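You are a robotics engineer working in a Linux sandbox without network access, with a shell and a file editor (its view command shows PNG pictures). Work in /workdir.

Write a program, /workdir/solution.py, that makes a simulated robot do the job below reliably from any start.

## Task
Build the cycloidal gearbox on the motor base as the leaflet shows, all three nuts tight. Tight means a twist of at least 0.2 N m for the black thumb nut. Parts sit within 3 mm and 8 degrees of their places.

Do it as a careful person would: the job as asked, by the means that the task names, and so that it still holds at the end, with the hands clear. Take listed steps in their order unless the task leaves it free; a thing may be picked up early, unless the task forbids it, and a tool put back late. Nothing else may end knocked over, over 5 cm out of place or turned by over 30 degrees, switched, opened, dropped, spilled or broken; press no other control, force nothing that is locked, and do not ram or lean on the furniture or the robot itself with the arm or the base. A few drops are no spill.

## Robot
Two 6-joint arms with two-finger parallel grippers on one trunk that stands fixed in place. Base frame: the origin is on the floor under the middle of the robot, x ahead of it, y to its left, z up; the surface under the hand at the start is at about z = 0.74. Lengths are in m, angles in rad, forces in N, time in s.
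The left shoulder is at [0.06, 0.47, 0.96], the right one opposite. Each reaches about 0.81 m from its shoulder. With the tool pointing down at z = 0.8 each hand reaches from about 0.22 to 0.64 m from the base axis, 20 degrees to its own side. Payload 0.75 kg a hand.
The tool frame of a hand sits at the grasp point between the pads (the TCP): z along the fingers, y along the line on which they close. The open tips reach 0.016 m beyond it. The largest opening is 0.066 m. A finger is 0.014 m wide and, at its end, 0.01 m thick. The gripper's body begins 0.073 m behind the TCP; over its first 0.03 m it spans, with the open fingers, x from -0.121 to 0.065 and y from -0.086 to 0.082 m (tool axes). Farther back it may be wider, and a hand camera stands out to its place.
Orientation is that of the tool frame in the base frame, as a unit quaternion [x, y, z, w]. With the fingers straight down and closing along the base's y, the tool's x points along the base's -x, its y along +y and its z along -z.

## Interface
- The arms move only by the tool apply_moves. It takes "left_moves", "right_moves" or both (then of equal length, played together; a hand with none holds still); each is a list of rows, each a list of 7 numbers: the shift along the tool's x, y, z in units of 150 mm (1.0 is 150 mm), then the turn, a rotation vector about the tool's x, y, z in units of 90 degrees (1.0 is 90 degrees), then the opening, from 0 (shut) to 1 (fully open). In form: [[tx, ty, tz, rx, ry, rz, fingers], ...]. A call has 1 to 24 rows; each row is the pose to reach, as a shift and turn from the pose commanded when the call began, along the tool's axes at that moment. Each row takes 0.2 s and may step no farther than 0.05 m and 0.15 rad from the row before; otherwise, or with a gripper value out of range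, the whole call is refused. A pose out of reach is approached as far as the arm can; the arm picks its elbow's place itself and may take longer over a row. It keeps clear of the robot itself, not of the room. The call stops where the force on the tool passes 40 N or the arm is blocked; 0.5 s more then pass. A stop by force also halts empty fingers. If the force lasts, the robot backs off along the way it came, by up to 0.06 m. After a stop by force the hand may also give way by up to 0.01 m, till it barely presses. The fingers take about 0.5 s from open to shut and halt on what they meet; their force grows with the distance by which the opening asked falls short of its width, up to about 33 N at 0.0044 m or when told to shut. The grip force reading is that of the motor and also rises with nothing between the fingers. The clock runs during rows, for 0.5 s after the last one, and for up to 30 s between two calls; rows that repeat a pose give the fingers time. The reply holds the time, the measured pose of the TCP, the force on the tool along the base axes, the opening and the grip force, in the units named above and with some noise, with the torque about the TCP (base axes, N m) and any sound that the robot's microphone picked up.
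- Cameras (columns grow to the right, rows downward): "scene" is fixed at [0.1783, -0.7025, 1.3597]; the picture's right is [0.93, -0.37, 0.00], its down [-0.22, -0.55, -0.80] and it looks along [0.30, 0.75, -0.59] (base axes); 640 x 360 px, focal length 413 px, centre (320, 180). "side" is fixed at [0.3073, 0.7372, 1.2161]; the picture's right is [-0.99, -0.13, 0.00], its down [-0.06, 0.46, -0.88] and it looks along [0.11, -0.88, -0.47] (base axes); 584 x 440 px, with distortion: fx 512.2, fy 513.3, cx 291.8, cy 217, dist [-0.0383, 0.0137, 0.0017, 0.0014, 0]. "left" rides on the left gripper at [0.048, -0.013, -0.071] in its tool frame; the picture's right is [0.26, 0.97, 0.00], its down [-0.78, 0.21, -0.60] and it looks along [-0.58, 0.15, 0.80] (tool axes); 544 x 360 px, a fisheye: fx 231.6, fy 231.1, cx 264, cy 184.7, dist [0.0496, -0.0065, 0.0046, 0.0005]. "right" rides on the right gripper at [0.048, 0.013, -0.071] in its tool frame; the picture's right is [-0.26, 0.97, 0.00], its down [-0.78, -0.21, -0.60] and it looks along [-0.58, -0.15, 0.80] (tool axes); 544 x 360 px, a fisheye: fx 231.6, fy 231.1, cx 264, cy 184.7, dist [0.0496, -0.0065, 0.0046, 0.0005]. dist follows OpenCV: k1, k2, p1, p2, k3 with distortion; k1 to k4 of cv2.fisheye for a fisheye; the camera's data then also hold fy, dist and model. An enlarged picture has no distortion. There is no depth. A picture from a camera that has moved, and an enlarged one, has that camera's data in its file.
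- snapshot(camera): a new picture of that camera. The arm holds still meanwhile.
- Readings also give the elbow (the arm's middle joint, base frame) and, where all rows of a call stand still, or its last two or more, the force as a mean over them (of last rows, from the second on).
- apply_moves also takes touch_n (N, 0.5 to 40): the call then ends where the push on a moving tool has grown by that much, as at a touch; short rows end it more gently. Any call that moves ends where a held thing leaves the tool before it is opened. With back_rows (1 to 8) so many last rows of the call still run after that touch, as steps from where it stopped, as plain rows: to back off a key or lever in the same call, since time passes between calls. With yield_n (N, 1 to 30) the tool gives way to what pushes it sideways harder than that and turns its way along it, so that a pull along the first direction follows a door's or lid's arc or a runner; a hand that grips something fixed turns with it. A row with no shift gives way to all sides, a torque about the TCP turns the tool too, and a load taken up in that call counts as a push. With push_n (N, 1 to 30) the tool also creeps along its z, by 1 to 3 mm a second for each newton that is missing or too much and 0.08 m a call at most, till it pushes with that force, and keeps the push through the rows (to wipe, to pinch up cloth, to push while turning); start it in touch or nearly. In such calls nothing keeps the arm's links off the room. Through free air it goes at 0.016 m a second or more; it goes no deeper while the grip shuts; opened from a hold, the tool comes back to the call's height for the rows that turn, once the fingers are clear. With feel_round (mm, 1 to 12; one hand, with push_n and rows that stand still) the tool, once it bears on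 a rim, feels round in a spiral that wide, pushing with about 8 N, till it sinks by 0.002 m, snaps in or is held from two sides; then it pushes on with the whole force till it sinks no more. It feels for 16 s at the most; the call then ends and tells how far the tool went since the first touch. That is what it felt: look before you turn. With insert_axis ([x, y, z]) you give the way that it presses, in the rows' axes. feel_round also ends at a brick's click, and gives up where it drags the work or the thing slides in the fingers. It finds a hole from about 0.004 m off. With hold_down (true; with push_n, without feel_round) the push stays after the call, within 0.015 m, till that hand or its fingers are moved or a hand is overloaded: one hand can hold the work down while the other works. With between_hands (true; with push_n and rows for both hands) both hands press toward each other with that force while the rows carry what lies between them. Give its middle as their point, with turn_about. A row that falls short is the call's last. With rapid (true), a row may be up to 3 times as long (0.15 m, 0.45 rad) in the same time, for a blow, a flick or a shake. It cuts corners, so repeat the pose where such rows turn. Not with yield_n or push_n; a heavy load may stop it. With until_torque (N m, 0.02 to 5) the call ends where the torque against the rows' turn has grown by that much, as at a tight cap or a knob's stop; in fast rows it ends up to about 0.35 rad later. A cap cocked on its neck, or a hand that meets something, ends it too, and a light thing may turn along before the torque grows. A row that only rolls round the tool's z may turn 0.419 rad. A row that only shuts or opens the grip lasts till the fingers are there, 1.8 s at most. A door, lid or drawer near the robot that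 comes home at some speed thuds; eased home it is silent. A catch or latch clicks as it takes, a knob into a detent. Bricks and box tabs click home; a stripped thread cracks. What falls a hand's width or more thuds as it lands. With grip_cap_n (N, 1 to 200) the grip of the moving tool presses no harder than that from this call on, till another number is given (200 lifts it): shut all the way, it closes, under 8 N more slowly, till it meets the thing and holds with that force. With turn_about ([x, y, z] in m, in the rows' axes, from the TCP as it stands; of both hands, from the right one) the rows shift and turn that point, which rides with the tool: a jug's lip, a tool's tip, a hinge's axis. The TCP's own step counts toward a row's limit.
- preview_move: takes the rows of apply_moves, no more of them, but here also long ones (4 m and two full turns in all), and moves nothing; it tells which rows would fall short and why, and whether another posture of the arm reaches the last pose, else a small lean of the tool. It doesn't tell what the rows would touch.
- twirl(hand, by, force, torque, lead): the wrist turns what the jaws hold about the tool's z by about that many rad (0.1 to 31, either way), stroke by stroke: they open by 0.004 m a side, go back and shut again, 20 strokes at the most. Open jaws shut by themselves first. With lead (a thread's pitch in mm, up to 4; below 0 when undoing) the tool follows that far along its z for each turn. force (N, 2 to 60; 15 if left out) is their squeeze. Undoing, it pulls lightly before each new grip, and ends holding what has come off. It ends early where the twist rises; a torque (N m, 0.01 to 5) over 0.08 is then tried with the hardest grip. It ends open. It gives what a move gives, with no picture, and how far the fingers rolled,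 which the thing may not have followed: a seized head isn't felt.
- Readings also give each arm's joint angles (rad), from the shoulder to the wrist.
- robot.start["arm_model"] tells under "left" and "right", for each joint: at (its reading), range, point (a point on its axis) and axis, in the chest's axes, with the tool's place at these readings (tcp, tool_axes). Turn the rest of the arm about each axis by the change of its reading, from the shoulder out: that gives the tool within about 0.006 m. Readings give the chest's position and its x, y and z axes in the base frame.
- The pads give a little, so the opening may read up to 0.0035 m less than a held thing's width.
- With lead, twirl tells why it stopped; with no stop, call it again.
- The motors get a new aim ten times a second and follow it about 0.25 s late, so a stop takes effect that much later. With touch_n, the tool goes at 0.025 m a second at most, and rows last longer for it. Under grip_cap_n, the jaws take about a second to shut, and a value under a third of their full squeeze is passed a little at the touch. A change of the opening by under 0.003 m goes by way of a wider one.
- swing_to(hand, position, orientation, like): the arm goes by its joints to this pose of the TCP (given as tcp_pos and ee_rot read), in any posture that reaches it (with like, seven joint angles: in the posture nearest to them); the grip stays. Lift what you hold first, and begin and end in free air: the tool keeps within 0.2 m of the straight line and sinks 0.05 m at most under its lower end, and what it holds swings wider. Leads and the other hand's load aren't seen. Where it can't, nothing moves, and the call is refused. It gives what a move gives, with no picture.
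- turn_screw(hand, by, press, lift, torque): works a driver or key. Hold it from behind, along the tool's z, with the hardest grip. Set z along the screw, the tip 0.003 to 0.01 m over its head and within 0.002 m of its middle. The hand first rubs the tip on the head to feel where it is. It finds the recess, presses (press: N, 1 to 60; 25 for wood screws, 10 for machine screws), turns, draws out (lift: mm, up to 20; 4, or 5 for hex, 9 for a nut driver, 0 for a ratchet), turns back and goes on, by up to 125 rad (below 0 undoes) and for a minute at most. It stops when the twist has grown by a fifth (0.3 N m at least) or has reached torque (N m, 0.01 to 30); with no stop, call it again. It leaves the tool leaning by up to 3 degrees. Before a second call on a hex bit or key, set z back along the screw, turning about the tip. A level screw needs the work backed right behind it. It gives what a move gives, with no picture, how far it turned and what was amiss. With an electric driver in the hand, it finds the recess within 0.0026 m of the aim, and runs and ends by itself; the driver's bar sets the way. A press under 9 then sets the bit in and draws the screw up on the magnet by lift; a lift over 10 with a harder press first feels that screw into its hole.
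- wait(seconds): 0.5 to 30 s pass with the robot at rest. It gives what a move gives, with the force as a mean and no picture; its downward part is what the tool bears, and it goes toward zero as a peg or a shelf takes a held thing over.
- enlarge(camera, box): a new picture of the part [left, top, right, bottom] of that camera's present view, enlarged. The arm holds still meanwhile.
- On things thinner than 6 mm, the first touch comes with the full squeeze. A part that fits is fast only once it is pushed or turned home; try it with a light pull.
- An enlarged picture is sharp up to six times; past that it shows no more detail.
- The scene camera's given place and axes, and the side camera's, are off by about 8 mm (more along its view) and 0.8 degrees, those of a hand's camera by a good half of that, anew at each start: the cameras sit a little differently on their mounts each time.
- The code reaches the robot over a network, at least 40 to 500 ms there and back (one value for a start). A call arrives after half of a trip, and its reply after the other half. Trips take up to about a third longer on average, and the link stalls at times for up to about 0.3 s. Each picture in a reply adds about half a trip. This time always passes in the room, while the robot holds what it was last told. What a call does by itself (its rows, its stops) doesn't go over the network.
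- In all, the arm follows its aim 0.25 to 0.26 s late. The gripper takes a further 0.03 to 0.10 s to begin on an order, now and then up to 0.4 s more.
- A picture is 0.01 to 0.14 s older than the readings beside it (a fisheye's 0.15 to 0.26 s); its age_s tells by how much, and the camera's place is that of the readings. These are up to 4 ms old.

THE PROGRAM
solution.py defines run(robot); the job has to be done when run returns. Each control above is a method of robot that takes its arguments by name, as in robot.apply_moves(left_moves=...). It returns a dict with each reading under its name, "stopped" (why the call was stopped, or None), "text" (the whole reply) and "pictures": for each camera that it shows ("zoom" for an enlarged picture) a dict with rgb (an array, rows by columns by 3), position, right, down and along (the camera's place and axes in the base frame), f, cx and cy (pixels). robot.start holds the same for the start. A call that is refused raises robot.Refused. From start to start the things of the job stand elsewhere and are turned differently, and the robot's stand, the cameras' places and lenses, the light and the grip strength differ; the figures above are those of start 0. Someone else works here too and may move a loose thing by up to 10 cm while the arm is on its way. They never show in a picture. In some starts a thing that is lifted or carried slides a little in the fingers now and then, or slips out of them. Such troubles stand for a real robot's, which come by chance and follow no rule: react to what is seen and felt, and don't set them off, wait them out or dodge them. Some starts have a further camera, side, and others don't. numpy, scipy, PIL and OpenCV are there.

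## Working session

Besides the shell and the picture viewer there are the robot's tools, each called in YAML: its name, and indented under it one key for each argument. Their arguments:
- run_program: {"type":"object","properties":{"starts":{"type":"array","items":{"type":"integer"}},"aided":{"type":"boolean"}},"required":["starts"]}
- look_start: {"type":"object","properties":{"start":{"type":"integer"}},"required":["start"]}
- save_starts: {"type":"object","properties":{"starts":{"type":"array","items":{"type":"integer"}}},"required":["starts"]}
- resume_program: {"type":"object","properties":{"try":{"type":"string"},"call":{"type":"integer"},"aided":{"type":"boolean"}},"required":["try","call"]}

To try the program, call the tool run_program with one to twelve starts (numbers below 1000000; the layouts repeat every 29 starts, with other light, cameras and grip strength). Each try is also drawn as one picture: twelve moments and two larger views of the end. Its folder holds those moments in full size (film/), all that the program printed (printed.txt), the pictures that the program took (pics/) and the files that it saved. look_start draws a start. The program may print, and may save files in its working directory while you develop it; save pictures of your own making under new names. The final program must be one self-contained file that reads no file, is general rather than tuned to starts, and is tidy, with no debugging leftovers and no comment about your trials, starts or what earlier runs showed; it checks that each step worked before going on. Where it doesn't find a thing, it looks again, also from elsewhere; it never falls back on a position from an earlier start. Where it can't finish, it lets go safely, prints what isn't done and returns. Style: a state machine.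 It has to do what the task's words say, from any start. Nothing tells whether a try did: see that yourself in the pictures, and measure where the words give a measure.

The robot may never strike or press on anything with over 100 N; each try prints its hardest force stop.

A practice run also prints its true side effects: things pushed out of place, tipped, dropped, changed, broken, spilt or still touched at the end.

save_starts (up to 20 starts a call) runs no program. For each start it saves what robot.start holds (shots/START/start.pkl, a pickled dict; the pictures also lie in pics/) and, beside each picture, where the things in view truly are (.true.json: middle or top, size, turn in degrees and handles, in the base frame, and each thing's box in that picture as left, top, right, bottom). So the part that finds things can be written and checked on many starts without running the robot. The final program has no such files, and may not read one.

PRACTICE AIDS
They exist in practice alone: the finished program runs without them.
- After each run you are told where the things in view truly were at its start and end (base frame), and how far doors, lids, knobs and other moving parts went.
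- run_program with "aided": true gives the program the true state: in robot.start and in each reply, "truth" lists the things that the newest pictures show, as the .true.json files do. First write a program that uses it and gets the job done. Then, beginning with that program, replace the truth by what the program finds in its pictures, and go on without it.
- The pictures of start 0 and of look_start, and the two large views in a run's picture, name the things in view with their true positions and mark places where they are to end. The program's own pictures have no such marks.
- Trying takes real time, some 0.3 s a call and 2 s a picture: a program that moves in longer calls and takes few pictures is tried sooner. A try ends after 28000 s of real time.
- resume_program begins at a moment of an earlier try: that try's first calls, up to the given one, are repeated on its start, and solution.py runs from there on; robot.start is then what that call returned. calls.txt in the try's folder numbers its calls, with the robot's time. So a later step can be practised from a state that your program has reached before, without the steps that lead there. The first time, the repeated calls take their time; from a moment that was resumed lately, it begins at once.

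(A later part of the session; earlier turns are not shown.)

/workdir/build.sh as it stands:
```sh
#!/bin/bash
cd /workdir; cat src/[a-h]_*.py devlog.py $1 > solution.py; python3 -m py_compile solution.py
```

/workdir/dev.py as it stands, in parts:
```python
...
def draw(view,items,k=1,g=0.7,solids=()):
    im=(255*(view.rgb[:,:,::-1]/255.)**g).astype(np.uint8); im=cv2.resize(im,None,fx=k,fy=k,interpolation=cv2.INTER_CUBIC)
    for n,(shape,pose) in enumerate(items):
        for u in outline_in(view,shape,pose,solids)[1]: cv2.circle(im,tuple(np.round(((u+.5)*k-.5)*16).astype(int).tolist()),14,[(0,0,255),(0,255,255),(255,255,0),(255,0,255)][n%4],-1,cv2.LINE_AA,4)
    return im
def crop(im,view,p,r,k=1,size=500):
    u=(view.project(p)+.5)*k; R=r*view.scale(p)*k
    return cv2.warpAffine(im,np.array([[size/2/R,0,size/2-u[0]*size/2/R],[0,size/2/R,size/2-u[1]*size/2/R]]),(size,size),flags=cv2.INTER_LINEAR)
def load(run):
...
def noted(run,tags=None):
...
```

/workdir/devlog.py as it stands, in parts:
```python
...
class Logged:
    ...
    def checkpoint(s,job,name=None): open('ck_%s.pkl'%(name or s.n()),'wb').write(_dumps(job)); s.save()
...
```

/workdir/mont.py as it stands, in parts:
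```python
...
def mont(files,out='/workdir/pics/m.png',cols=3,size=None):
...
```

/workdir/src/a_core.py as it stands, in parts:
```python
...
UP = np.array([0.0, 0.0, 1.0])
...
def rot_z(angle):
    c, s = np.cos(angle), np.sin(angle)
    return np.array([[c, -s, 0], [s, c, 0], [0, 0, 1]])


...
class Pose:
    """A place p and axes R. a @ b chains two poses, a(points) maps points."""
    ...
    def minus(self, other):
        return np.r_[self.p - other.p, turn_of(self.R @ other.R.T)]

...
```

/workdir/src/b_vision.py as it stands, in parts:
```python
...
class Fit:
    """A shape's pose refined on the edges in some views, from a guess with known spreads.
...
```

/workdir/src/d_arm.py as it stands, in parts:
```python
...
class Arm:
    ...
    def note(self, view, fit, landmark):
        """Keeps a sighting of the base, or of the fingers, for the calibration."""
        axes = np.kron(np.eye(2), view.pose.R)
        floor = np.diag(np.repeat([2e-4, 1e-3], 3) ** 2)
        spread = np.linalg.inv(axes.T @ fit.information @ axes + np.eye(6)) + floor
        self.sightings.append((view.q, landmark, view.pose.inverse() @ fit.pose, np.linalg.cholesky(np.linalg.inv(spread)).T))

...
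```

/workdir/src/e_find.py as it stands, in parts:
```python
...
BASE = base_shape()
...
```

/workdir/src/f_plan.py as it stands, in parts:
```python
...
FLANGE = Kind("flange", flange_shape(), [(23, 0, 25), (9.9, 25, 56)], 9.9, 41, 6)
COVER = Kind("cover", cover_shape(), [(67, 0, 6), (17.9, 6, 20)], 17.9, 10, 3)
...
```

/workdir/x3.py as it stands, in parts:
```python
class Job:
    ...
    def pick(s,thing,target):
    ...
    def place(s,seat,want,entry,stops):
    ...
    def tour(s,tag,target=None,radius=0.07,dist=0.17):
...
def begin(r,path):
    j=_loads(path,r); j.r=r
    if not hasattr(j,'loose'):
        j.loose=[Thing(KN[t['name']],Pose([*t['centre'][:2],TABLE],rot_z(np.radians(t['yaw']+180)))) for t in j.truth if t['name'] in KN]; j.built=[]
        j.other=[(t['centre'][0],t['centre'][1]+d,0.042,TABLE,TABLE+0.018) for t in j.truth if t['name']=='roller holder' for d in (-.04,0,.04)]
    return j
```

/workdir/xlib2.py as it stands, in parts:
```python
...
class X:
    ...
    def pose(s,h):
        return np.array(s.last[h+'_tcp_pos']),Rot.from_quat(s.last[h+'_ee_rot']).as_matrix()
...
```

```bash
cd /workdir && cat x2.py x3a.py
```

```text
def gaze(arm, eye, target, lower=0.0):
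    """The tool pose that has the camera at eye and the target just over the gap between the fingertips."""
    ray=np.subtract(target,eye); gap=np.array([0,0,0.03])-arm.mount().p
    tilt=np.arctan2(length(ray[:2]),-ray[2])-np.arctan2(-gap[0],gap[2])+lower
    level=leaning(0,tilt)@gap
    axes=leaning(np.arctan2(ray[1],ray[0])-np.arctan2(level[1],max(level[0],0.04)),tilt)
    return Pose(eye-axes@arm.mount().p,axes)
def park(arm):
    return Pose([0.26,0.42*arm.side,1.06],leaning(-0.2*arm.side,0))
def vantages(arm,base):
    s=arm.side
    for eye in ([-0.21,0.19*s,0.27],[-0.03,0.3*s,0.27],[0.11,0.2*s,0.26],[-0.13,-0.03*s,0.2],[-0.06,0.13*s,0.17]):
        yield gaze(arm,base.p+eye,base.p)
class Job:
    def __init__(s,r):
        s.r=r; s.arms=[Arm(r,h) for h in ('right','left')]; s.base=None
    def sight(s,arm,guess=None):
        if guess is None:
            vw=arm.photograph(); s.r.keep(tag='wide',h=arm.name,q=arm.q,w=arm.width); guess=find_ring(vw)
            vw=arm.photograph(ball(guess.p,0.075)); f=fit_base(vw,guess)
        else:
            vw=arm.photograph(); s.r.keep(tag='wide',h=arm.name,q=arm.q,w=arm.width)
            vw=arm.photograph(ball(guess.p,0.09))
            g=scan(BASE,[vw],[guess],grid(0.04,0.003),0.003)[0]
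            f=Fit(BASE,[vw],g,[.01]*3+[.05]*3,(3,2.5,2,1.5,1,.7))
        s.r.keep(tag='base',h=arm.name,q=arm.q,w=arm.width)
        f=Fit(BASE,[vw],f.pose,[.005]*3+[.03]*3,(.7,.4,.25))
        e=f.pose.minus(s.base or f.pose)*1e3
        if f.score>0.6: arm.note(vw,f,'base'); s.base=calibrate(s.arms,s.base or f.pose)
        print(arm.name,'%.2f'%f.score,f.count,e.round(1))
    def survey(s):
        for a in s.arms: a.swing(a.within_reach(park(a)))
        for a in s.arms:
            a.travel(gaze(a,np.array([0.2,0.05*a.side,1.1]),s.base.p if s.base else [0.45,-0.03,0.8],0.15),1.0)
            vw,f=find_fingers(a); a.note(vw,f,'fingers'); calibrate([a],Pose()); s.r.keep(tag='fingers',h=a.name,q=a.q,w=a.width)
            s.sight(a,s.base)
            for v in vantages(a,s.base):
                a.travel(v,0.95); s.sight(a,s.base)
            a.travel(park(a),1.0)
        print(s.base.p,np.degrees(s.base.yaw))
def main(r):
    j=Job(r); j.survey(); r.keep(tag='cal',errors={a.name:a.errors for a in j.arms},base=j.base)
    r.snapshot(camera='scene'); r.keep(tag='scene')
    j.truth=list(r.truth.values()); r.checkpoint(j)

class Job:
    def drums(s,but=None):
        d=base_drums(s.base)
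        for t in s.loose:
            if t is not but: d+=t.drums()
        for t in s.built: d+=Thing(t.kind,s.base@t.pose).drums()
        return d+s.other
    def solids(s):
        return [(x,y,r-0.0003,f+0.0002,t-0.0002) for k in s.built for x,y,r,f,t in [(*(s.base@k.pose)(c[:2].tolist()+[0])[:2],c[2],c[3]+(s.base@k.pose).p[2],c[4]+(s.base@k.pose).p[2]) for c in k.kind.shape.solids]]
    def plan(s,thing,target,stay=None):
        kind=thing.kind; best=None
        room=Room(s.base,s.drums(thing))
        turns=HEADINGS if not kind.symmetry else target.yaw-thing.pose.yaw+np.arange(kind.symmetry)*2*np.pi/kind.symmetry
        for arm in s.arms:
            a=stance_costs(arm,room,kind,thing.pose.p,kind.grip_width+0.012); b=stance_costs(arm,room,kind,target.p,kind.grip_width+0.005)
            if stay and stay[1] is arm: a[TILTS==stay[3],HEADINGS==stay[2]]-=0.2
            c,h,t,tu=best_carry(a,b,turns)
            if best is None or c<best[0]: best=(c,arm,h,t,tu)
        print('plan',kind.name,best[1].name,np.round([best[0],*best[2:]],2))
        return best
    def look(s,arm,thing,reach):
        kind=thing.kind
        v=arm.photograph(ball(thing.pose.p+UP*kind.height/2,max(kind.radius,kind.height/2)+reach))
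        g=scan(kind.shape,[v],[thing.pose],grid(reach,0.001),0.001)[0]
        if kind.symmetry:
            g=Fit(kind.shape,[v],g,[.003,.003,.002,.01,.01,.001],(1,.6)).pose
            g=scan(kind.shape,[v],[g@Pose(R=rot_z(a)) for a in np.arange(0,2*np.pi/kind.symmetry,0.07)],grid(0.001,0.0005),0.0004)[0]
        f=Fit(kind.shape,[v],g,[.003,.003,.002,.01,.01,.1 if kind.symmetry else .001],(1,.6,.3,.15))
        print(' look %.2f'%f.score,f.count,(f.pose.minus(thing.pose)*1e3).round(1)); s.r.keep(tag='look',view=s.bare(v),items=[(kind,f.pose)])
        thing.pose=Pose(f.pose.p,rot_z(f.pose.yaw)); return f
    def bare(s,v): return (v.pose,v.q,v.width,v.turn,cv2.imencode(".png",v.covered)[1])
    def pick(s,thing,target):
        kind=thing.kind; plan=None
        for k in range(3):
            new=s.plan(thing,target,plan)
            if plan and new[1:4]==plan[1:4]: plan=new; break
            plan=new; _,arm,h,t,tu=plan
            for o in s.arms:
                if o is not arm and o.tool.p[2]<1.03: o.travel(park(o),0.95)
            arm.opening=min(1,(kind.grip_width+0.012)/SPAN)
            arm.travel(gripping(kind,thing.pose.p,h,t).shifted(UP*(kind.height-kind.grip_height+0.025)),0.92)
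            s.look(arm,thing,0.015)
        _,arm,h,t,tu=plan
        goal=gripping(kind,thing.pose.p,h,t)
        arm.follow(arm.line(goal.shifted(UP*(kind.height-kind.grip_height+0.01)),0.04)+arm.line(goal,0.04,goal.shifted(UP*(kind.height-kind.grip_height+0.01))),settle=2)
        print(' down miss',(arm.tool.minus(goal)*1e3).round(1))
        arm.set_width(0)
        s.held=arm.tool.inverse()@thing.pose
        arm.follow(arm.line(arm.tool.shifted(UP*0.04),0.05),settle=2)
        s.loose.remove(thing); s.arm=arm; s.kind=kind
        s.in_hand(arm,arm.photograph(ball((arm.tool@s.held)(UP*kind.height/2),max(kind.radius,kind.height/2)+0.006)))
        return Pose(target.p,rot_z(thing.pose.yaw+tu))
    def in_hand(s,arm,v,verbose=True):
        kind=s.kind; g=arm.tool@s.held
        f=Fit(kind.shape,[v],g,[.002,.002,.002,.05,.05,.05 if kind.symmetry else .001],(1.5,1,.6,.3,.15))
        new=arm.tool.inverse()@f.pose
        if verbose: print(' in hand %.2f'%f.score,f.count,(new.minus(s.held)*1e3).round(1),'w %.4f'%arm.width); s.r.keep(tag='hand',view=s.bare(v),items=[(kind,f.pose)])
        s.held=new; return f
    def sight(s,arm):
        kind=s.kind; part=arm.tool@s.held
        v=arm.photograph(ball(s.base.p,0.06)); s.in_hand(arm,v,False)
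        for hull in kind.hulls() if kind is not COVER else kind.hulls()[1:]: v.cover((arm.tool@s.held)(hull))
        f=Fit(BASE,[v],s.base,[.004,.004,.004,.015,.015,.015],(2,1.5,1,.6,.3,.2),s.solids())
        s.r.keep(tag='basefit',view=s.bare(v),items=[(BASE,f.pose)])
        return f.pose
    def place(s,seat,want,entry,stops):
        arm,kind=s.arm,s.kind
        yaw=want.yaw-s.base.yaw
        def goal(base,z): return base@Pose([*seat.p[:2],z],rot_z(yaw))@s.held.inverse()
        arm.travel(goal(s.base,entry+0.012),0.95)
        base=s.sight(arm)
        arm.follow(arm.line(goal(base,entry+0.003),0.02),settle=2)
        base=s.sight(arm)
        print(' true miss',((base.inverse()@arm.tool@s.held).minus(Pose([*seat.p[:2],entry+0.003],rot_z(yaw)))*1e3).round(1))
        z=entry+0.003
        for z1 in stops:
            arm.follow(arm.line(goal(base,z1),0.015,goal(base,z)),settle=2); z=z1
            m=arm.tool.minus(goal(base,z))
            print('  z %.1f'%(z*1e3),(m*1e3).round(1),arm.reply[arm.name+'_contact_force'],arm.reply['stopped'])
            if m[2]>0.006: print('  BLOCKED'); break
        b=s.sight(arm); rel=b.inverse()@arm.tool@s.held; print(' seated',(rel.minus(Pose(seat.p,rot_z(yaw)))*1e3).round(1))
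        arm.set_width(kind.grip_width+0.005)
        arm.follow(arm.line(arm.tool.shifted(UP*0.05),0.05),settle=2)
        v=arm.photograph(ball(s.base.p,0.06)); s.built.append(Thing(kind,Pose(rel.p,rot_z(rel.yaw))))
        b=Fit(BASE,[v],b,[.004,.004,.004,.015,.015,.015],(2,1.5,1,.6,.3,.2),s.solids()).pose
        f=Fit(kind.shape,[v],b@s.built[-1].pose,[.002,.002,.003,.03,.03,.05 if kind.symmetry else .001],(1.5,1,.6,.3,.2),[(*b.p[:2],0.068,0.74,b.p[2])])
        print(' after %.2f'%f.score,((b.inverse()@f.pose).minus(Pose(seat.p,rot_z(yaw)))*1e3).round(1),(b.minus(s.base)*1e3).round(1)); s.r.keep(tag='after',view=s.bare(v),items=[(BASE,b),(kind,f.pose)])
    def tour(s,tag,target=None,radius=0.07,dist=0.17):
        for arm in s.arms:
            for o in s.arms:
                if o is not arm and o.tool.p[2]<1.03: o.travel(park(o),0.95)
            arm.opening=1.0
            t=s.base.p+UP*0.015 if target is None else target
            if length((t-arm.shoulder)[:2])>0.66: continue
            for spin,el in ((-1.2,0.5),(0,0.9),(1.2,0.5)):
                h=arm.heading(t)+spin; arm.travel(gaze(arm,t+dist*np.r_[-np.sin(el)*polar(1,h),np.cos(el)],t),0.92)
                v=arm.photograph(ball(t,radius)); s.r.keep(tag=tag,view=s.bare(v),items=[(BASE,s.base)],built=list(s.built),h=arm.name)
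def gaze(arm, eye, target, lower=0.0):
    ray=np.subtract(target,eye); gap=np.array([0,0,0.03])-arm.mount().p
    tilt=np.arctan2(length(ray[:2]),-ray[2])-np.arctan2(-gap[0],gap[2])+lower
    level=leaning(0,tilt)@gap
    axes=leaning(np.arctan2(ray[1],ray[0])-np.arctan2(level[1],max(level[0],0.04)),tilt)
    return Pose(eye-axes@arm.mount().p,axes)
def park(arm):
    return Pose([0.26,0.42*arm.side,1.06],leaning(-0.2*arm.side,0))
KN={'steel roller':ROLLER,'brass cam':CAM,'green lobed disc':DISC,'purple output flange':FLANGE,'clear cover':COVER,'black thumb nut':NUT}
def begin(r,path):
    j=_loads(path,r); j.r=r
    if not hasattr(j,'loose'):
        j.loose=[Thing(KN[t['name']],Pose([*t['centre'][:2],TABLE],rot_z(np.radians(t['yaw']+180)))) for t in j.truth if t['name'] in KN]; j.built=[]
        j.other=[(t['centre'][0],t['centre'][1]+d,0.042,TABLE,TABLE+0.018) for t in j.truth if t['name']=='roller holder' for d in (-.04,0,.04)]
    return j
def main(r):
    j=begin(r,'/workdir/runs/011_start0/ck_73.pkl')
    for k in (1,2,4,5,6):
        t=[t for t in j.loose if t.kind is ROLLER][0]; seat=Pose([*HOLES[k]*MM,-0.011])
        j.place(seat,j.pick(t,j.base@seat),0.0,[-0.013]); r.checkpoint(j)
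    j.tour('rollers'); r.checkpoint(j)
    t=[t for t in j.loose if t.kind is DISC][0]; seat=Pose([0,-0.002,0.0],rot_z(0))
    j.place(seat,j.pick(t,j.base@seat),0.031,[0.018,0.008,-0.003]); j.tour('disc'); r.checkpoint(j)
```

```bash
cd /workdir && ./build.sh x3a.py && tail -3 runs/011_start0/calls.txt
```

```text
117 207.1 s apply_moves
118 209.5 s apply_moves
119 209.6 s enlarge
```

resume_program:
  try: "runs/011_start0"
  call: 119

```text
start 0: the program ran to its end; ended at 489 s after 141 calls; force stops 0; side effects: none; picture: runs/017_start0/film.png
truly, at the start (base frame, m): brass cam middle [0.54, 0.023, 0.751], turned -177.0 degrees; steel roller middle [0.558, 0.071, 0.758], turned 154.0 degrees; steel roller middle [0.594, -0.047, 0.758], turned -143.0 degrees; steel roller middle [0.372, 0.137, 0.758], turned 85.0 degrees; steel roller middle [0.263, 0.263, 0.758], turned 33.0 degrees; steel roller middle [0.471, 0.227, 0.758], turned -117.0 degrees; steel roller middle [0.456, 0.162, 0.758], turned 78.0 degrees; steel roller middle [0.307, -0.178, 0.758], turned 161.0 degrees; green lobed disc middle [0.571, 0.144, 0.751], turned 97.0 degrees; purple output flange middle [0.585, 0.218, 0.768], turned 169.0 degrees; clear cover middle [0.553, -0.266, 0.75], turned -169.0 degrees; black thumb nut middle [0.274, -0.278, 0.748], turned -58.0 degrees; black thumb nut middle [0.232, -0.179, 0.748], turned 15.0 degrees; black thumb nut middle [0.407, -0.147, 0.748], turned 166.0 degrees; roller holder middle [0.29, 0.17, 0.749], turned -90.0 degrees; motor base middle [0.405, -0.02, 0.795], turned -90.0 degrees
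truly, at the end (base frame, m): brass cam middle [0.405, -0.022, 0.815], turned -88.0 degrees; steel roller middle [0.431, -0.041, 0.813], turned 131.0 degrees; steel roller middle [0.437, -0.013, 0.812], turned -178.0 degrees; steel roller middle [0.419, 0.01, 0.812], turned 104.0 degrees; steel roller middle [0.391, 0.01, 0.812], turned 82.0 degrees; steel roller middle [0.373, -0.013, 0.812], turned -168.0 degrees; steel roller middle [0.379, -0.041, 0.812], turned 38.0 degrees; steel roller middle [0.405, -0.053, 0.812], turned -147.0 degrees; green lobed disc middle [0.406, -0.022, 0.815], turned 92.0 degrees; purple output flange middle [0.585, 0.218, 0.768], turned 169.0 degrees; clear cover middle [0.553, -0.266, 0.75], turned -169.0 degrees; black thumb nut middle [0.274, -0.278, 0.748], turned -58.0 degrees; black thumb nut middle [0.232, -0.179, 0.748], turned 15.0 degrees; motor base middle [0.405, -0.02, 0.795], turned -90.0 degrees; roller holder middle [0.29, 0.17, 0.749], turned -90.0 degrees; brass collet middle [0.285, -0.49, 0.766], turned -90.0 degrees
plan roller right [2.28 0.7  0.5  5.76]
 look 0.82 164 [-2.2  1.2 -3.4 -4.4  0.2  0. ]
plan roller right [2.18 0.7  0.5  5.76]
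 down miss [-1.2 -1.3 -0.7 -2.3  2.3 -3.2]
 in hand 0.89 96 [-0.3 -0.  -0.7 -0.4 35.1  0.1] w 0.0085
 true miss [ 0.2 -0.7 -0.   1.  -6.  -1.7]
  z -13.0 [ 0.2 -0.2  2.5  3.1 -2.6  3.9] [-2.7, -3.9, 6.4] None
 seated [  2.5   2.2   0.2  62.3 -41.2   5.4]
 after 0.80 [ 1.4  0.1 -0.7  4.6  3.3  5.4] [-0.2 -0.5  0.6  1.8 -0.1  3.1]
plan roller left [0.49 4.71 0.   0.87]
 look 0.81 169 [-5.1 -0.6 -3.6  0.6 -0.6 -0. ]
plan roller left [0.31 4.71 0.   0.87]
 down miss [ 0.5 -0.6  1.6 -0.1 -6.7  4.5]
 in hand 0.78 106 [ 0.2  2.4 -0.5 -4.8  1.1  0. ] w 0.0086
 true miss [-1.3  0.5 -2.9 27.2 46.1 -0.8]
  z -13.0 [ 1.2  0.4 -1.6  1.8  4.2  0.8] [6.8, -9.7, 9.3] None
 seated [  5.3  -1.1  -5.6  -1.6 -77.9   1.6]
 after 0.81 [ 2.7 -0.8 -4.9 15.4 12.4  1.5] [ 0.6  1.2  0.4 -2.8  1.   0.4]
plan roller left [0.2  0.   0.1  5.41]
 look 0.78 169 [-4.1  4.  -3.  -4.4 -5.7  0. ]
plan roller left [0.04 0.   0.1  5.41]
 down miss [-0.9  1.  -2.1  0.1  1.1  3.1]
 in hand 0.77 77 [-0.1  2.6  1.  17.5 19.7 -1.6] w 0.0085
 true miss [ -0.5   0.9   0.9  -3.8 -19.5   0.7]
  z -13.0 [ 0.2  0.3  2.1 -5.1  1.2  1.5] [1.1, -4.5, 9.5] None
 seated [  4.6  -0.5  -1.4 -12.4 -76.5  -0.8]
 after 0.82 [ 1.5 -0.5 -4.  19.5 26.5 -0.7] [ 1.3  0.4  1.5 -3.6 -1.5  2.4]
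plan roller left [0.28 5.93 0.2  5.59]
 look 0.73 170 [-2.5  3.2 -3.5 -2.5 -0.1 -0. ]
plan roller left [0.09 5.93 0.2  5.59]
 down miss [ 0.5  1.5  0.8  0.5 -2.6  1.8]
 in hand 0.77 88 [-0.2  3.6  0.   4.5 11.9 -0.9] w 0.0085
 true miss [-0.4  1.4 -1.1 -6.7 -3.8  4.5]
  z -13.0 [ 0.6 -0.5  1.6 -5.7  1.8 -2.6] [-3.8, 7.7, 3.8] None
 seated [  1.9  -1.9  -0.3 -46.4 -37.7  -3.4]
 after 0.83 [ 0.7 -0.3 -1.9 22.5 30.5 -3.4] [ 1.4  0.3  0.6  1.  -0.7  0.9]
plan disc left [0.93 5.06 0.2  6.68]
 look 0.88 349 [ -3.4   2.7  -2.1   3.6  -0.5 522.5]
plan disc left [0.94 5.59 0.2  6.16]
 look 0.87 346 [-0.3  1.  -0.1 -0.2  3.6 -0.9]
plan disc left [0.74 5.59 0.2  6.16]
 down miss [0.1 0.1 1.3 1.9 2.2 2.3]
 in hand 0.85 284 [-1.2  1.3  0.1  8.9 -0.4  4.5] w 0.0229
 true miss [ 0.7 -1.2  1.9 -7.8 -4.8 -3.2]
  z 18.0 [-0.5  0.8  0.2 -1.5 -2.3 -3.6] [1.9, -2.8, 4.6] None
  z 8.0 [-0.3  0.3 -0.   1.4  2.9  0.1] [1.5, -2.0, 3.7] None
  z -3.0 [ 0.3 -0.6  2.8 -2.   0.7 -0.3] [0.7, -0.9, 10.5] None
 seated [ 0.2 -0.5  0.1  3.6  4.5  8. ]
 after 0.82 [ 0.6  0.1 -0.1 -3.1  1.6 30.1] [1.3 1.3 0.6 2.  0.5 3.2]
calls 141 real 313 s
```

View /workdir/runs/017_start0/film.png

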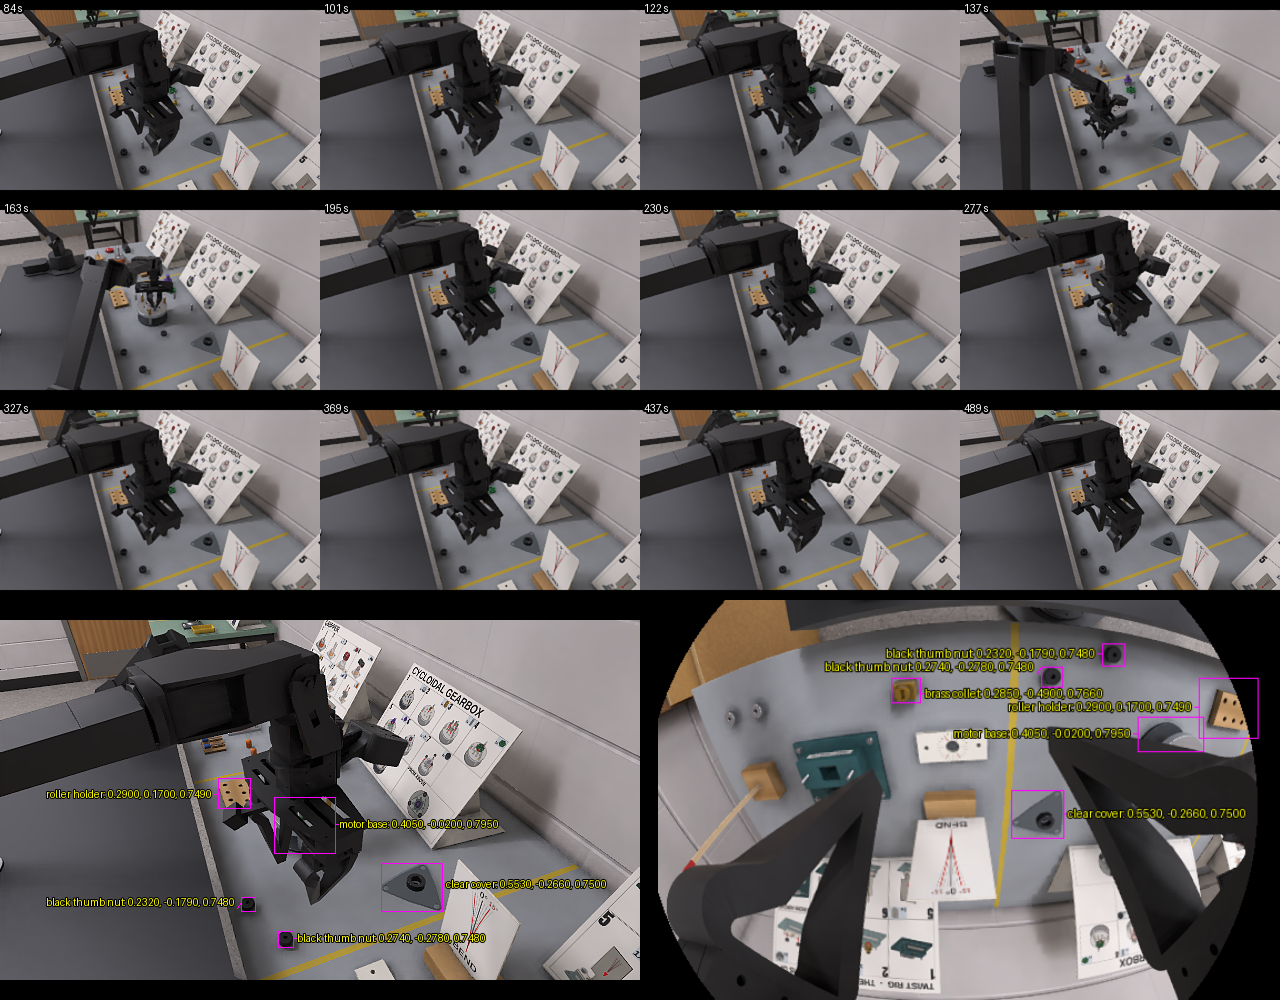

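```bash
cd /workdir && ls runs/017_start0 && tail -2 runs/017_start0/calls.txt && head -20 runs/017_start0/printed.txt && cat h6.py mont.py
```

```text
calls.txt
ck_103.pkl
ck_141.pkl
ck_15.pkl
ck_34.pkl
ck_53.pkl
ck_69.pkl
ck_85.pkl
film
film.png
log.pkl
pics
printed.txt
solution.py
259 488.9 s apply_moves
260 489.0 s enlarge
plan roller left [0.76 5.59 0.3  5.93]
 look 0.79 170 [-1.4  3.9 -2.7  1.6  0.5  0. ]
plan roller left [0.53 5.59 0.3  5.93]
 down miss [-0.7 -0.2 -1.1  0.6  4.  -3.7]
 in hand 0.75 86 [-0.6  0.8  0.5 12.3 12.9 -3.9] w 0.0086
 true miss [  0.2   1.1  -3.2  36.3 -20.7   1.6]
  z -13.0 [ 0.5 -1.1  1.9 -3.4 -3.9  1.1] [2.0, -4.2, 5.2] None
 seated [ -0.9  -1.1   1.3 -21.1  11.9   1.7]
 after 0.78 [ 0.5 -0.6 -1.2 24.1 18.5  1.6] [ 1.4  1.1  0.8  0.5 -0.6  0.1]
plan roller right [2.28 0.7  0.5  5.76]
 look 0.82 164 [-2.2  1.2 -3.4 -4.4  0.2  0. ]
plan roller right [2.18 0.7  0.5  5.76]
 down miss [-1.2 -1.3 -0.7 -2.3  2.3 -3.2]
 in hand 0.89 96 [-0.3 -0.  -0.7 -0.4 35.1  0.1] w 0.0085
 true miss [ 0.2 -0.7 -0.   1.  -6.  -1.7]
  z -13.0 [ 0.2 -0.2  2.5  3.1 -2.6  3.9] [-2.7, -3.9, 6.4] None
 seated [  2.5   2.2   0.2  62.3 -41.2   5.4]
 after 0.80 [ 1.4  0.1 -0.7  4.6  3.3  5.4] [-0.2 -0.5  0.6  1.8 -0.1  3.1]
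plan roller left [0.49 4.71 0.   0.87]
 look 0.81 169 [-5.1 -0.6 -3.6  0.6 -0.6 -0. ]
from dev import *
V=noted(11,('look','hand','after'))
V=[V[i] for i in (0,1,4,5,6,7,10,11,12,13,16,17)]
mont([shot(v) for v in V],'/tmp/a.png',4)
import cv2, numpy as np, sys
def mont(files,out='/workdir/pics/m.png',cols=3,size=None):
    ims=[cv2.imread(f) if isinstance(f,str) else f for f in files]
    if size: ims=[cv2.resize(i,(size,int(i.shape[0]*size/i.shape[1])),interpolation=cv2.INTER_AREA) for i in ims]
    h=max(i.shape[0] for i in ims); w=max(i.shape[1] for i in ims)
    rows=(len(ims)+cols-1)//cols
    M=np.zeros((rows*h,cols*w,3),np.uint8)
    for k,i in enumerate(ims):
        M[k//cols*h:k//cols*h+i.shape[0],k%cols*w:k%cols*w+i.shape[1]]=i
        if isinstance(files[k],str): cv2.putText(M,files[k].split('/')[-1][:-4],(k%cols*w+3,k//cols*h+14),0,0.45,(0,255,255),1)
    cv2.imwrite(out,M)
if __name__=='__main__':
    mont(sys.argv[3:],cols=int(sys.argv[1]),size=int(sys.argv[2]) or None)
```

```bash
cd /workdir && cat > h7.py <<'E'
from dev import *
V=noted(17,('disc',))
ims=[]
for v in V:
    b=v.note['items'][0][1]
    f=Fit(BASE,[v],b,[.004]*3+[.015]*3,(2,1.5,1,.6,.3,.2))
    print(v.note['h'],'%.2f'%f.score,(f.pose.minus(b)*1e3).round(1))
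    ims.append(crop(draw(v,[],1),v,b(UP*.01),.075,1,520))
mont(ims,'/tmp/a.png',3)
E
python3 h7.py
```

```text
right 0.68 [ 0.2 -0.3 -0.2  2.5  0.9  0.8]
right 0.66 [-0.3 -0.3  0.3 -2.7  1.1  0.2]
right 0.74 [-0.6 -0.5 -0.5 -6.6  1.1 -0.5]
left 0.74 [-0.3 -0.7  0.2 -1.3 -2.1  2.5]
left 0.69 [0.9 0.4 0.4 5.3 0.7 1.2]
left 0.67 [ 0.5  1.8 -0.  -7.1  1.  -0.5]
```

View /tmp/a.png

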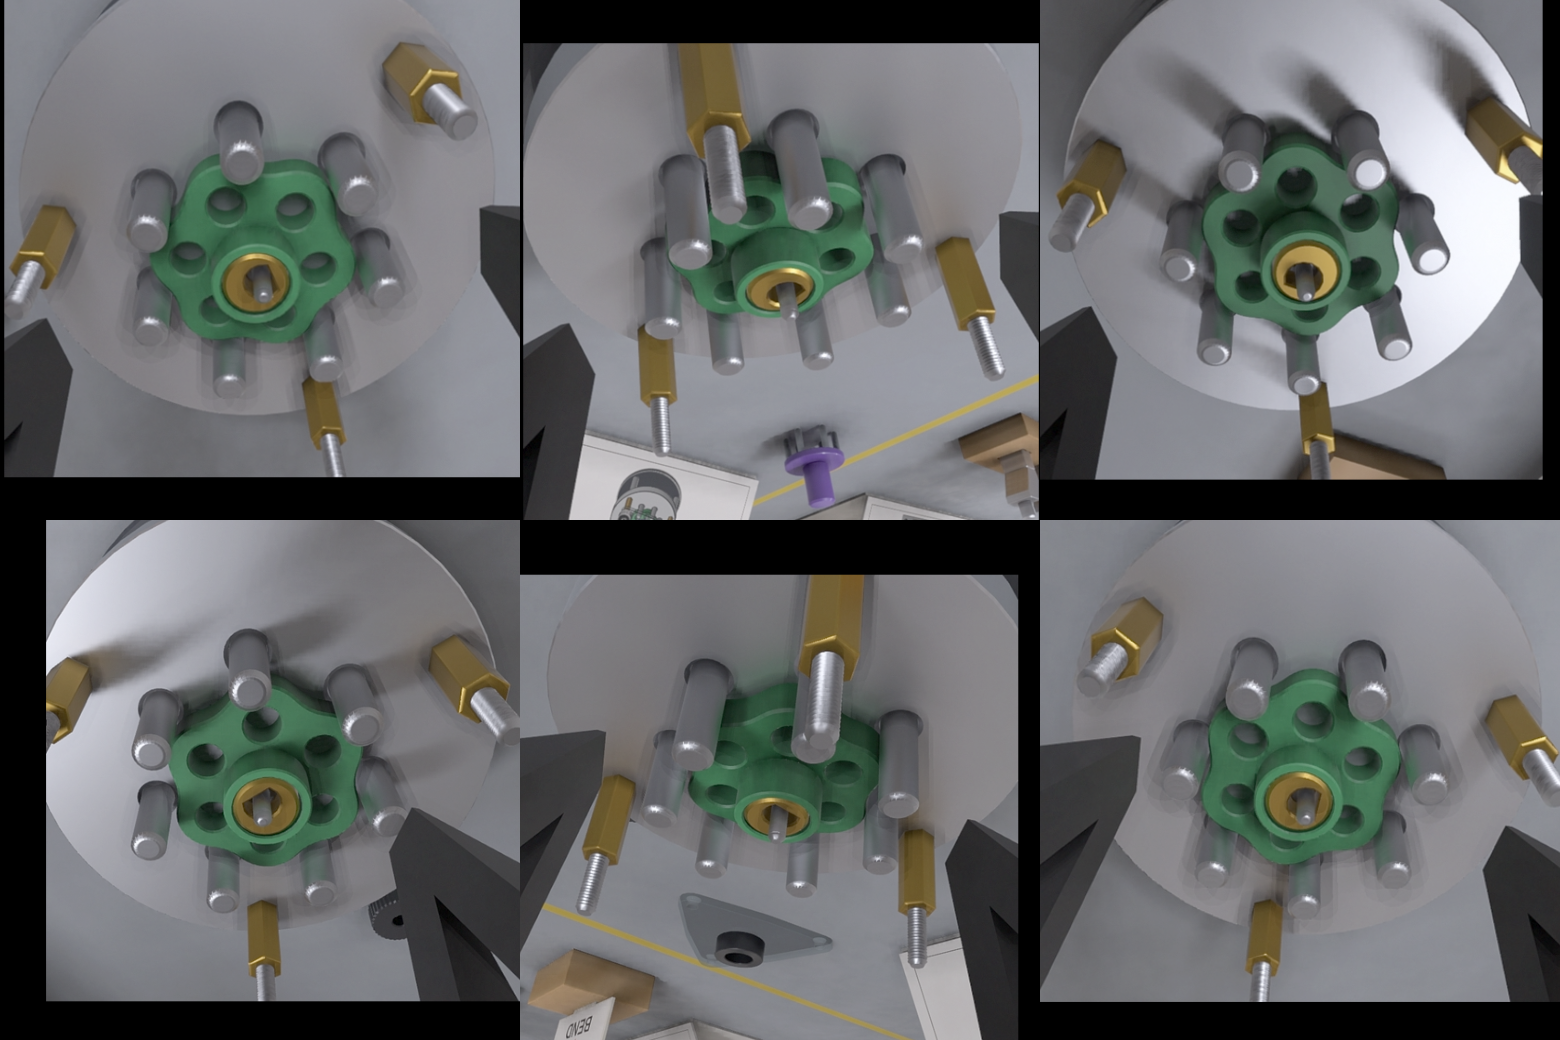

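```bash
cd /workdir && cat x3.py > x3a.py && cat >> x3a.py <<'E'
def main(r):
    j=begin(r,'/workdir/runs/017_start0/ck_141.pkl')
    t=[t for t in j.loose if t.kind is FLANGE][0]; seat=Pose([0,0,0.002],rot_z(0))
    j.place(seat,j.pick(t,j.base@seat),0.031,[0.018,0.008,-0.001]); j.tour('flange'); r.checkpoint(j)
    t=[t for t in j.loose if t.kind is COVER][0]; seat=Pose([0,0,0.0275],rot_z(0))
    j.place(seat,j.pick(t,j.base@seat),0.059,[0.050,0.040,0.0245]); j.tour('cover'); r.checkpoint(j)
E
./build.sh x3a.py
```

```text
(no output)
```

resume_program:
  try: "runs/017_start0"
  call: 260

```text
start 0: the program ran to its end; ended at 640 s after 72 calls; force stops 0; side effects: none; picture: runs/018_start0/film.png
truly, at the start (base frame, m): brass cam middle [0.54, 0.023, 0.751], turned -177.0 degrees; steel roller middle [0.558, 0.071, 0.758], turned 154.0 degrees; steel roller middle [0.594, -0.047, 0.758], turned -143.0 degrees; steel roller middle [0.372, 0.137, 0.758], turned 85.0 degrees; steel roller middle [0.263, 0.263, 0.758], turned 33.0 degrees; steel roller middle [0.471, 0.227, 0.758], turned -117.0 degrees; steel roller middle [0.456, 0.162, 0.758], turned 78.0 degrees; steel roller middle [0.307, -0.178, 0.758], turned 161.0 degrees; green lobed disc middle [0.571, 0.144, 0.751], turned 97.0 degrees; purple output flange middle [0.585, 0.218, 0.768], turned 169.0 degrees; clear cover middle [0.553, -0.266, 0.75], turned -169.0 degrees; black thumb nut middle [0.274, -0.278, 0.748], turned -58.0 degrees; black thumb nut middle [0.232, -0.179, 0.748], turned 15.0 degrees; black thumb nut middle [0.407, -0.147, 0.748], turned 166.0 degrees; roller holder middle [0.29, 0.17, 0.749], turned -90.0 degrees; motor base middle [0.405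, -0.02, 0.795], turned -90.0 degrees
truly, at the end (base frame, m): brass cam middle [0.405, -0.022, 0.815], turned -90.0 degrees; steel roller middle [0.431, -0.041, 0.812], turned 134.0 degrees; steel roller middle [0.437, -0.013, 0.812], turned -173.0 degrees; steel roller middle [0.419, 0.009, 0.812], turned 104.0 degrees; steel roller middle [0.391, 0.01, 0.812], turned 83.0 degrees; steel roller middle [0.373, -0.013, 0.812], turned -168.0 degrees; steel roller middle [0.379, -0.041, 0.812], turned 38.0 degrees; steel roller middle [0.405, -0.053, 0.812], turned -148.0 degrees; green lobed disc middle [0.405, -0.022, 0.815], turned 91.0 degrees; purple output flange middle [0.405, -0.02, 0.834], turned 90.0 degrees; clear cover middle [0.399, -0.031, 0.842], turned 150.0 degrees; black thumb nut middle [0.274, -0.278, 0.748], turned -58.0 degrees; black thumb nut middle [0.232, -0.179, 0.748], turned 15.0 degrees; black thumb nut middle [0.407, -0.147, 0.748], turned 166.0 degrees; motor base middle [0.405, -0.02, 0.795], turned -90.0 degrees; roller holder middle [0.29, 0.17, 0.749], turned -90.0 degrees
plan flange left [0.32 0.   0.2  5.43]
 look 0.77 430 [ -4.4   4.8  -2.1  -3.7   0.1 520.4]
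plan flange left [0.13 0.   0.2  4.91]
 down miss [ 0.4  1.  -0.3  4.4  0.6  6.2]
 in hand 0.83 348 [ 0.   2.9  0.   0.2 -3.6  5.9] w 0.0186
 true miss [-1.7  0.7 -1.   1.6  4.4  0.4]
  z 18.0 [-0.   0.6 -1.9 -1.1  1.5  5.8] [-0.7, -0.1, 2.7] None
  z 8.0 [-0.4  0.2 -2.1  0.4  2.2 -3.5] [-4.7, 9.3, 0.8] None
  z -1.0 [ 0.3 -0.7  2.7 -2.5 -0.6 -2.9] [4.2, -4.8, 12.0] None
 seated [ 0.2 -0.5 -0.5  7.5 -0.5  1.8]
 after 0.80 [ 0.1 -0.6 -0.4 -2.3  1.3 -6.9] [ 1.1  0.1  0.8  1.4 -0.8 -0.5]
plan cover right [ 0.31  1.57  0.   -0.19]
 look 0.83 595 [ -5.8  12.9  -1.5  -3.1  -0.4 523.4]
plan cover right [ 0.16  1.57  0.   -0.72]
 down miss [-0.6  0.5 -1.2 -2.  -0.9 -2.1]
 in hand 0.67 420 [ 0.2  0.2  0.  -3.3  0.2 -7.3] w 0.0352
 true miss [  0.5   0.6  -4.5 -40.7  21.   -8.1]
  z 50.0 [ -0.9  -1.  -18.3 -14.5  13.1  -6.7] [13.8, 19.0, 0.8] None
  z 40.0 [ -0.5  -0.8  -9.8 -11.9   7.7  -4.4] [7.4, 12.9, 3.8] None
  z 24.5 [1.  0.1 3.  6.9 1.2 0.9] [6.9, 9.0, 15.1] None
 seated [ -0.   -0.6   0.9 -27.4  38.8 -17.2]
 after 0.70 [ 0.3 -0.5  1.3 -5.5  5.2 -4.3] [-0.   0.3  0.3 -6.7  2.7 -0.3]
calls 72 real 163 s
```

```bash
cd /workdir && cat > h8.py <<'E'
from dev import *
log,notes=load(18)
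for n,(name,k,r,t) in enumerate(log):
    if n>=44 and n<=56 and name=='apply_moves':
        h=[x for x in k if x.endswith('moves')][0][:-6]; M=np.array(k[h+'_moves'])
        print(n,h,len(M),(M[-1,:3]*150).round(1),(M[-1,3:6]*np.pi/2*1e3).round(0),r[h+'_tcp_pos'],np.array(r[h+'_joint angles'])[[0,1,3,4,5,6]],r[h+'_contact_force'])
        if 47<=n<=51: print((M[:,:3]*150).round(1).tolist())
E
python3 h8.py
```

```text
44 right 8 [ -1.3  -9.7 -63.4] [ 46. -16.   4.] [0.549, -0.249, 0.8009] [ 0.436  0.817  1.171 -0.037  1.14  -1.189] [-1.1, 0.0, -6.2]
46 right 20 [-239.8  128.6  -98.6] [-29.  18. 739.] [0.4069, -0.0158, 0.9135] [ 0.934  0.871  0.682 -0.042  1.571  0.031] [3.5, 4.2, 2.6]
47 right 3 [-1.6  0.8 17.6] [-0. -0. -2.] [0.4084, -0.0133, 0.896] [ 0.934  0.892  0.7   -0.042  1.532  0.035] [3.1, 4.7, 3.9]
[[-1.6, 0.8, 17.6], [-1.6, 0.8, 17.6], [-1.6, 0.8, 17.6]]
49 right 5 [ -2.8   0.1 -14.8] [ 20. -83. -19.] [0.4076, -0.0126, 0.8862] [ 0.944  0.86   0.794 -0.065  1.442  0.033] [13.9, 18.4, -0.3]
[[-3.9, -1.1, -21.8], [-3.3, -0.5, -18.3], [-2.8, 0.1, -14.8], [-2.8, 0.1, -14.8], [-2.8, 0.1, -14.8]]
51 right 8 [ 6.8  1.3 34.3] [-13.   5.   2.] [0.4055, -0.0152, 0.8605] [ 0.941  0.834  0.93  -0.056  1.306  0.031] [13.8, 19.0, 0.8]
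[[-1.1, -0.7, 3.0], [5.8, 0.6, 24.8], [6.1, 0.8, 27.2], [6.3, 0.9, 29.5], [6.6, 1.1, 31.9], [6.8, 1.3, 34.3], [6.8, 1.3, 34.3], [6.8, 1.3, 34.3]]
52 right 7 [ 1.  -0.5  9.9] [ 6. -0. -3.] [0.4058, -0.0151, 0.8591] [ 0.941  0.833  0.939 -0.059  1.293  0.03 ] [7.4, 12.9, 3.8]
53 right 9 [ 1.7  1.9 15.4] [-6.  0.  1.] [0.4072, -0.0143, 0.8565] [ 0.937  0.826  0.965 -0.052  1.257  0.021] [6.9, 9.0, 15.1]
55 right 2 [0. 0. 0.] [0. 0. 0.] [0.4062, -0.0137, 0.8539] [ 0.939  0.827  0.969 -0.049  1.25   0.026] [2.8, 3.5, 8.5]
56 right 9 [-11.1  -2.5 -77.7] [ -8. -52.   3.] [0.4047, -0.014, 0.9019] [ 0.941  0.791  0.874 -0.051  1.388  0.026] [-1.4, -2.8, -6.2]
```

```bash
cd /workdir && cat > h7.py <<'E'
from dev import *
V=noted(18,('flange','cover')); V=V[:3]+V[6:9]
ims=[]
for v in V:
    b=v.note['items'][0][1]
    ims.append(crop(draw(v,[],1),v,b(UP*.02),.08,1,500))
mont(ims,'/tmp/a.png',3)
E
python3 h7.py; tail -1 runs/018_start0/calls.txt; ls runs/018_start0
```

```text
332 639.5 s enlarge
calls.txt
ck_36.pkl
ck_72.pkl
film
film.png
log.pkl
pics
printed.txt
solution.py
```

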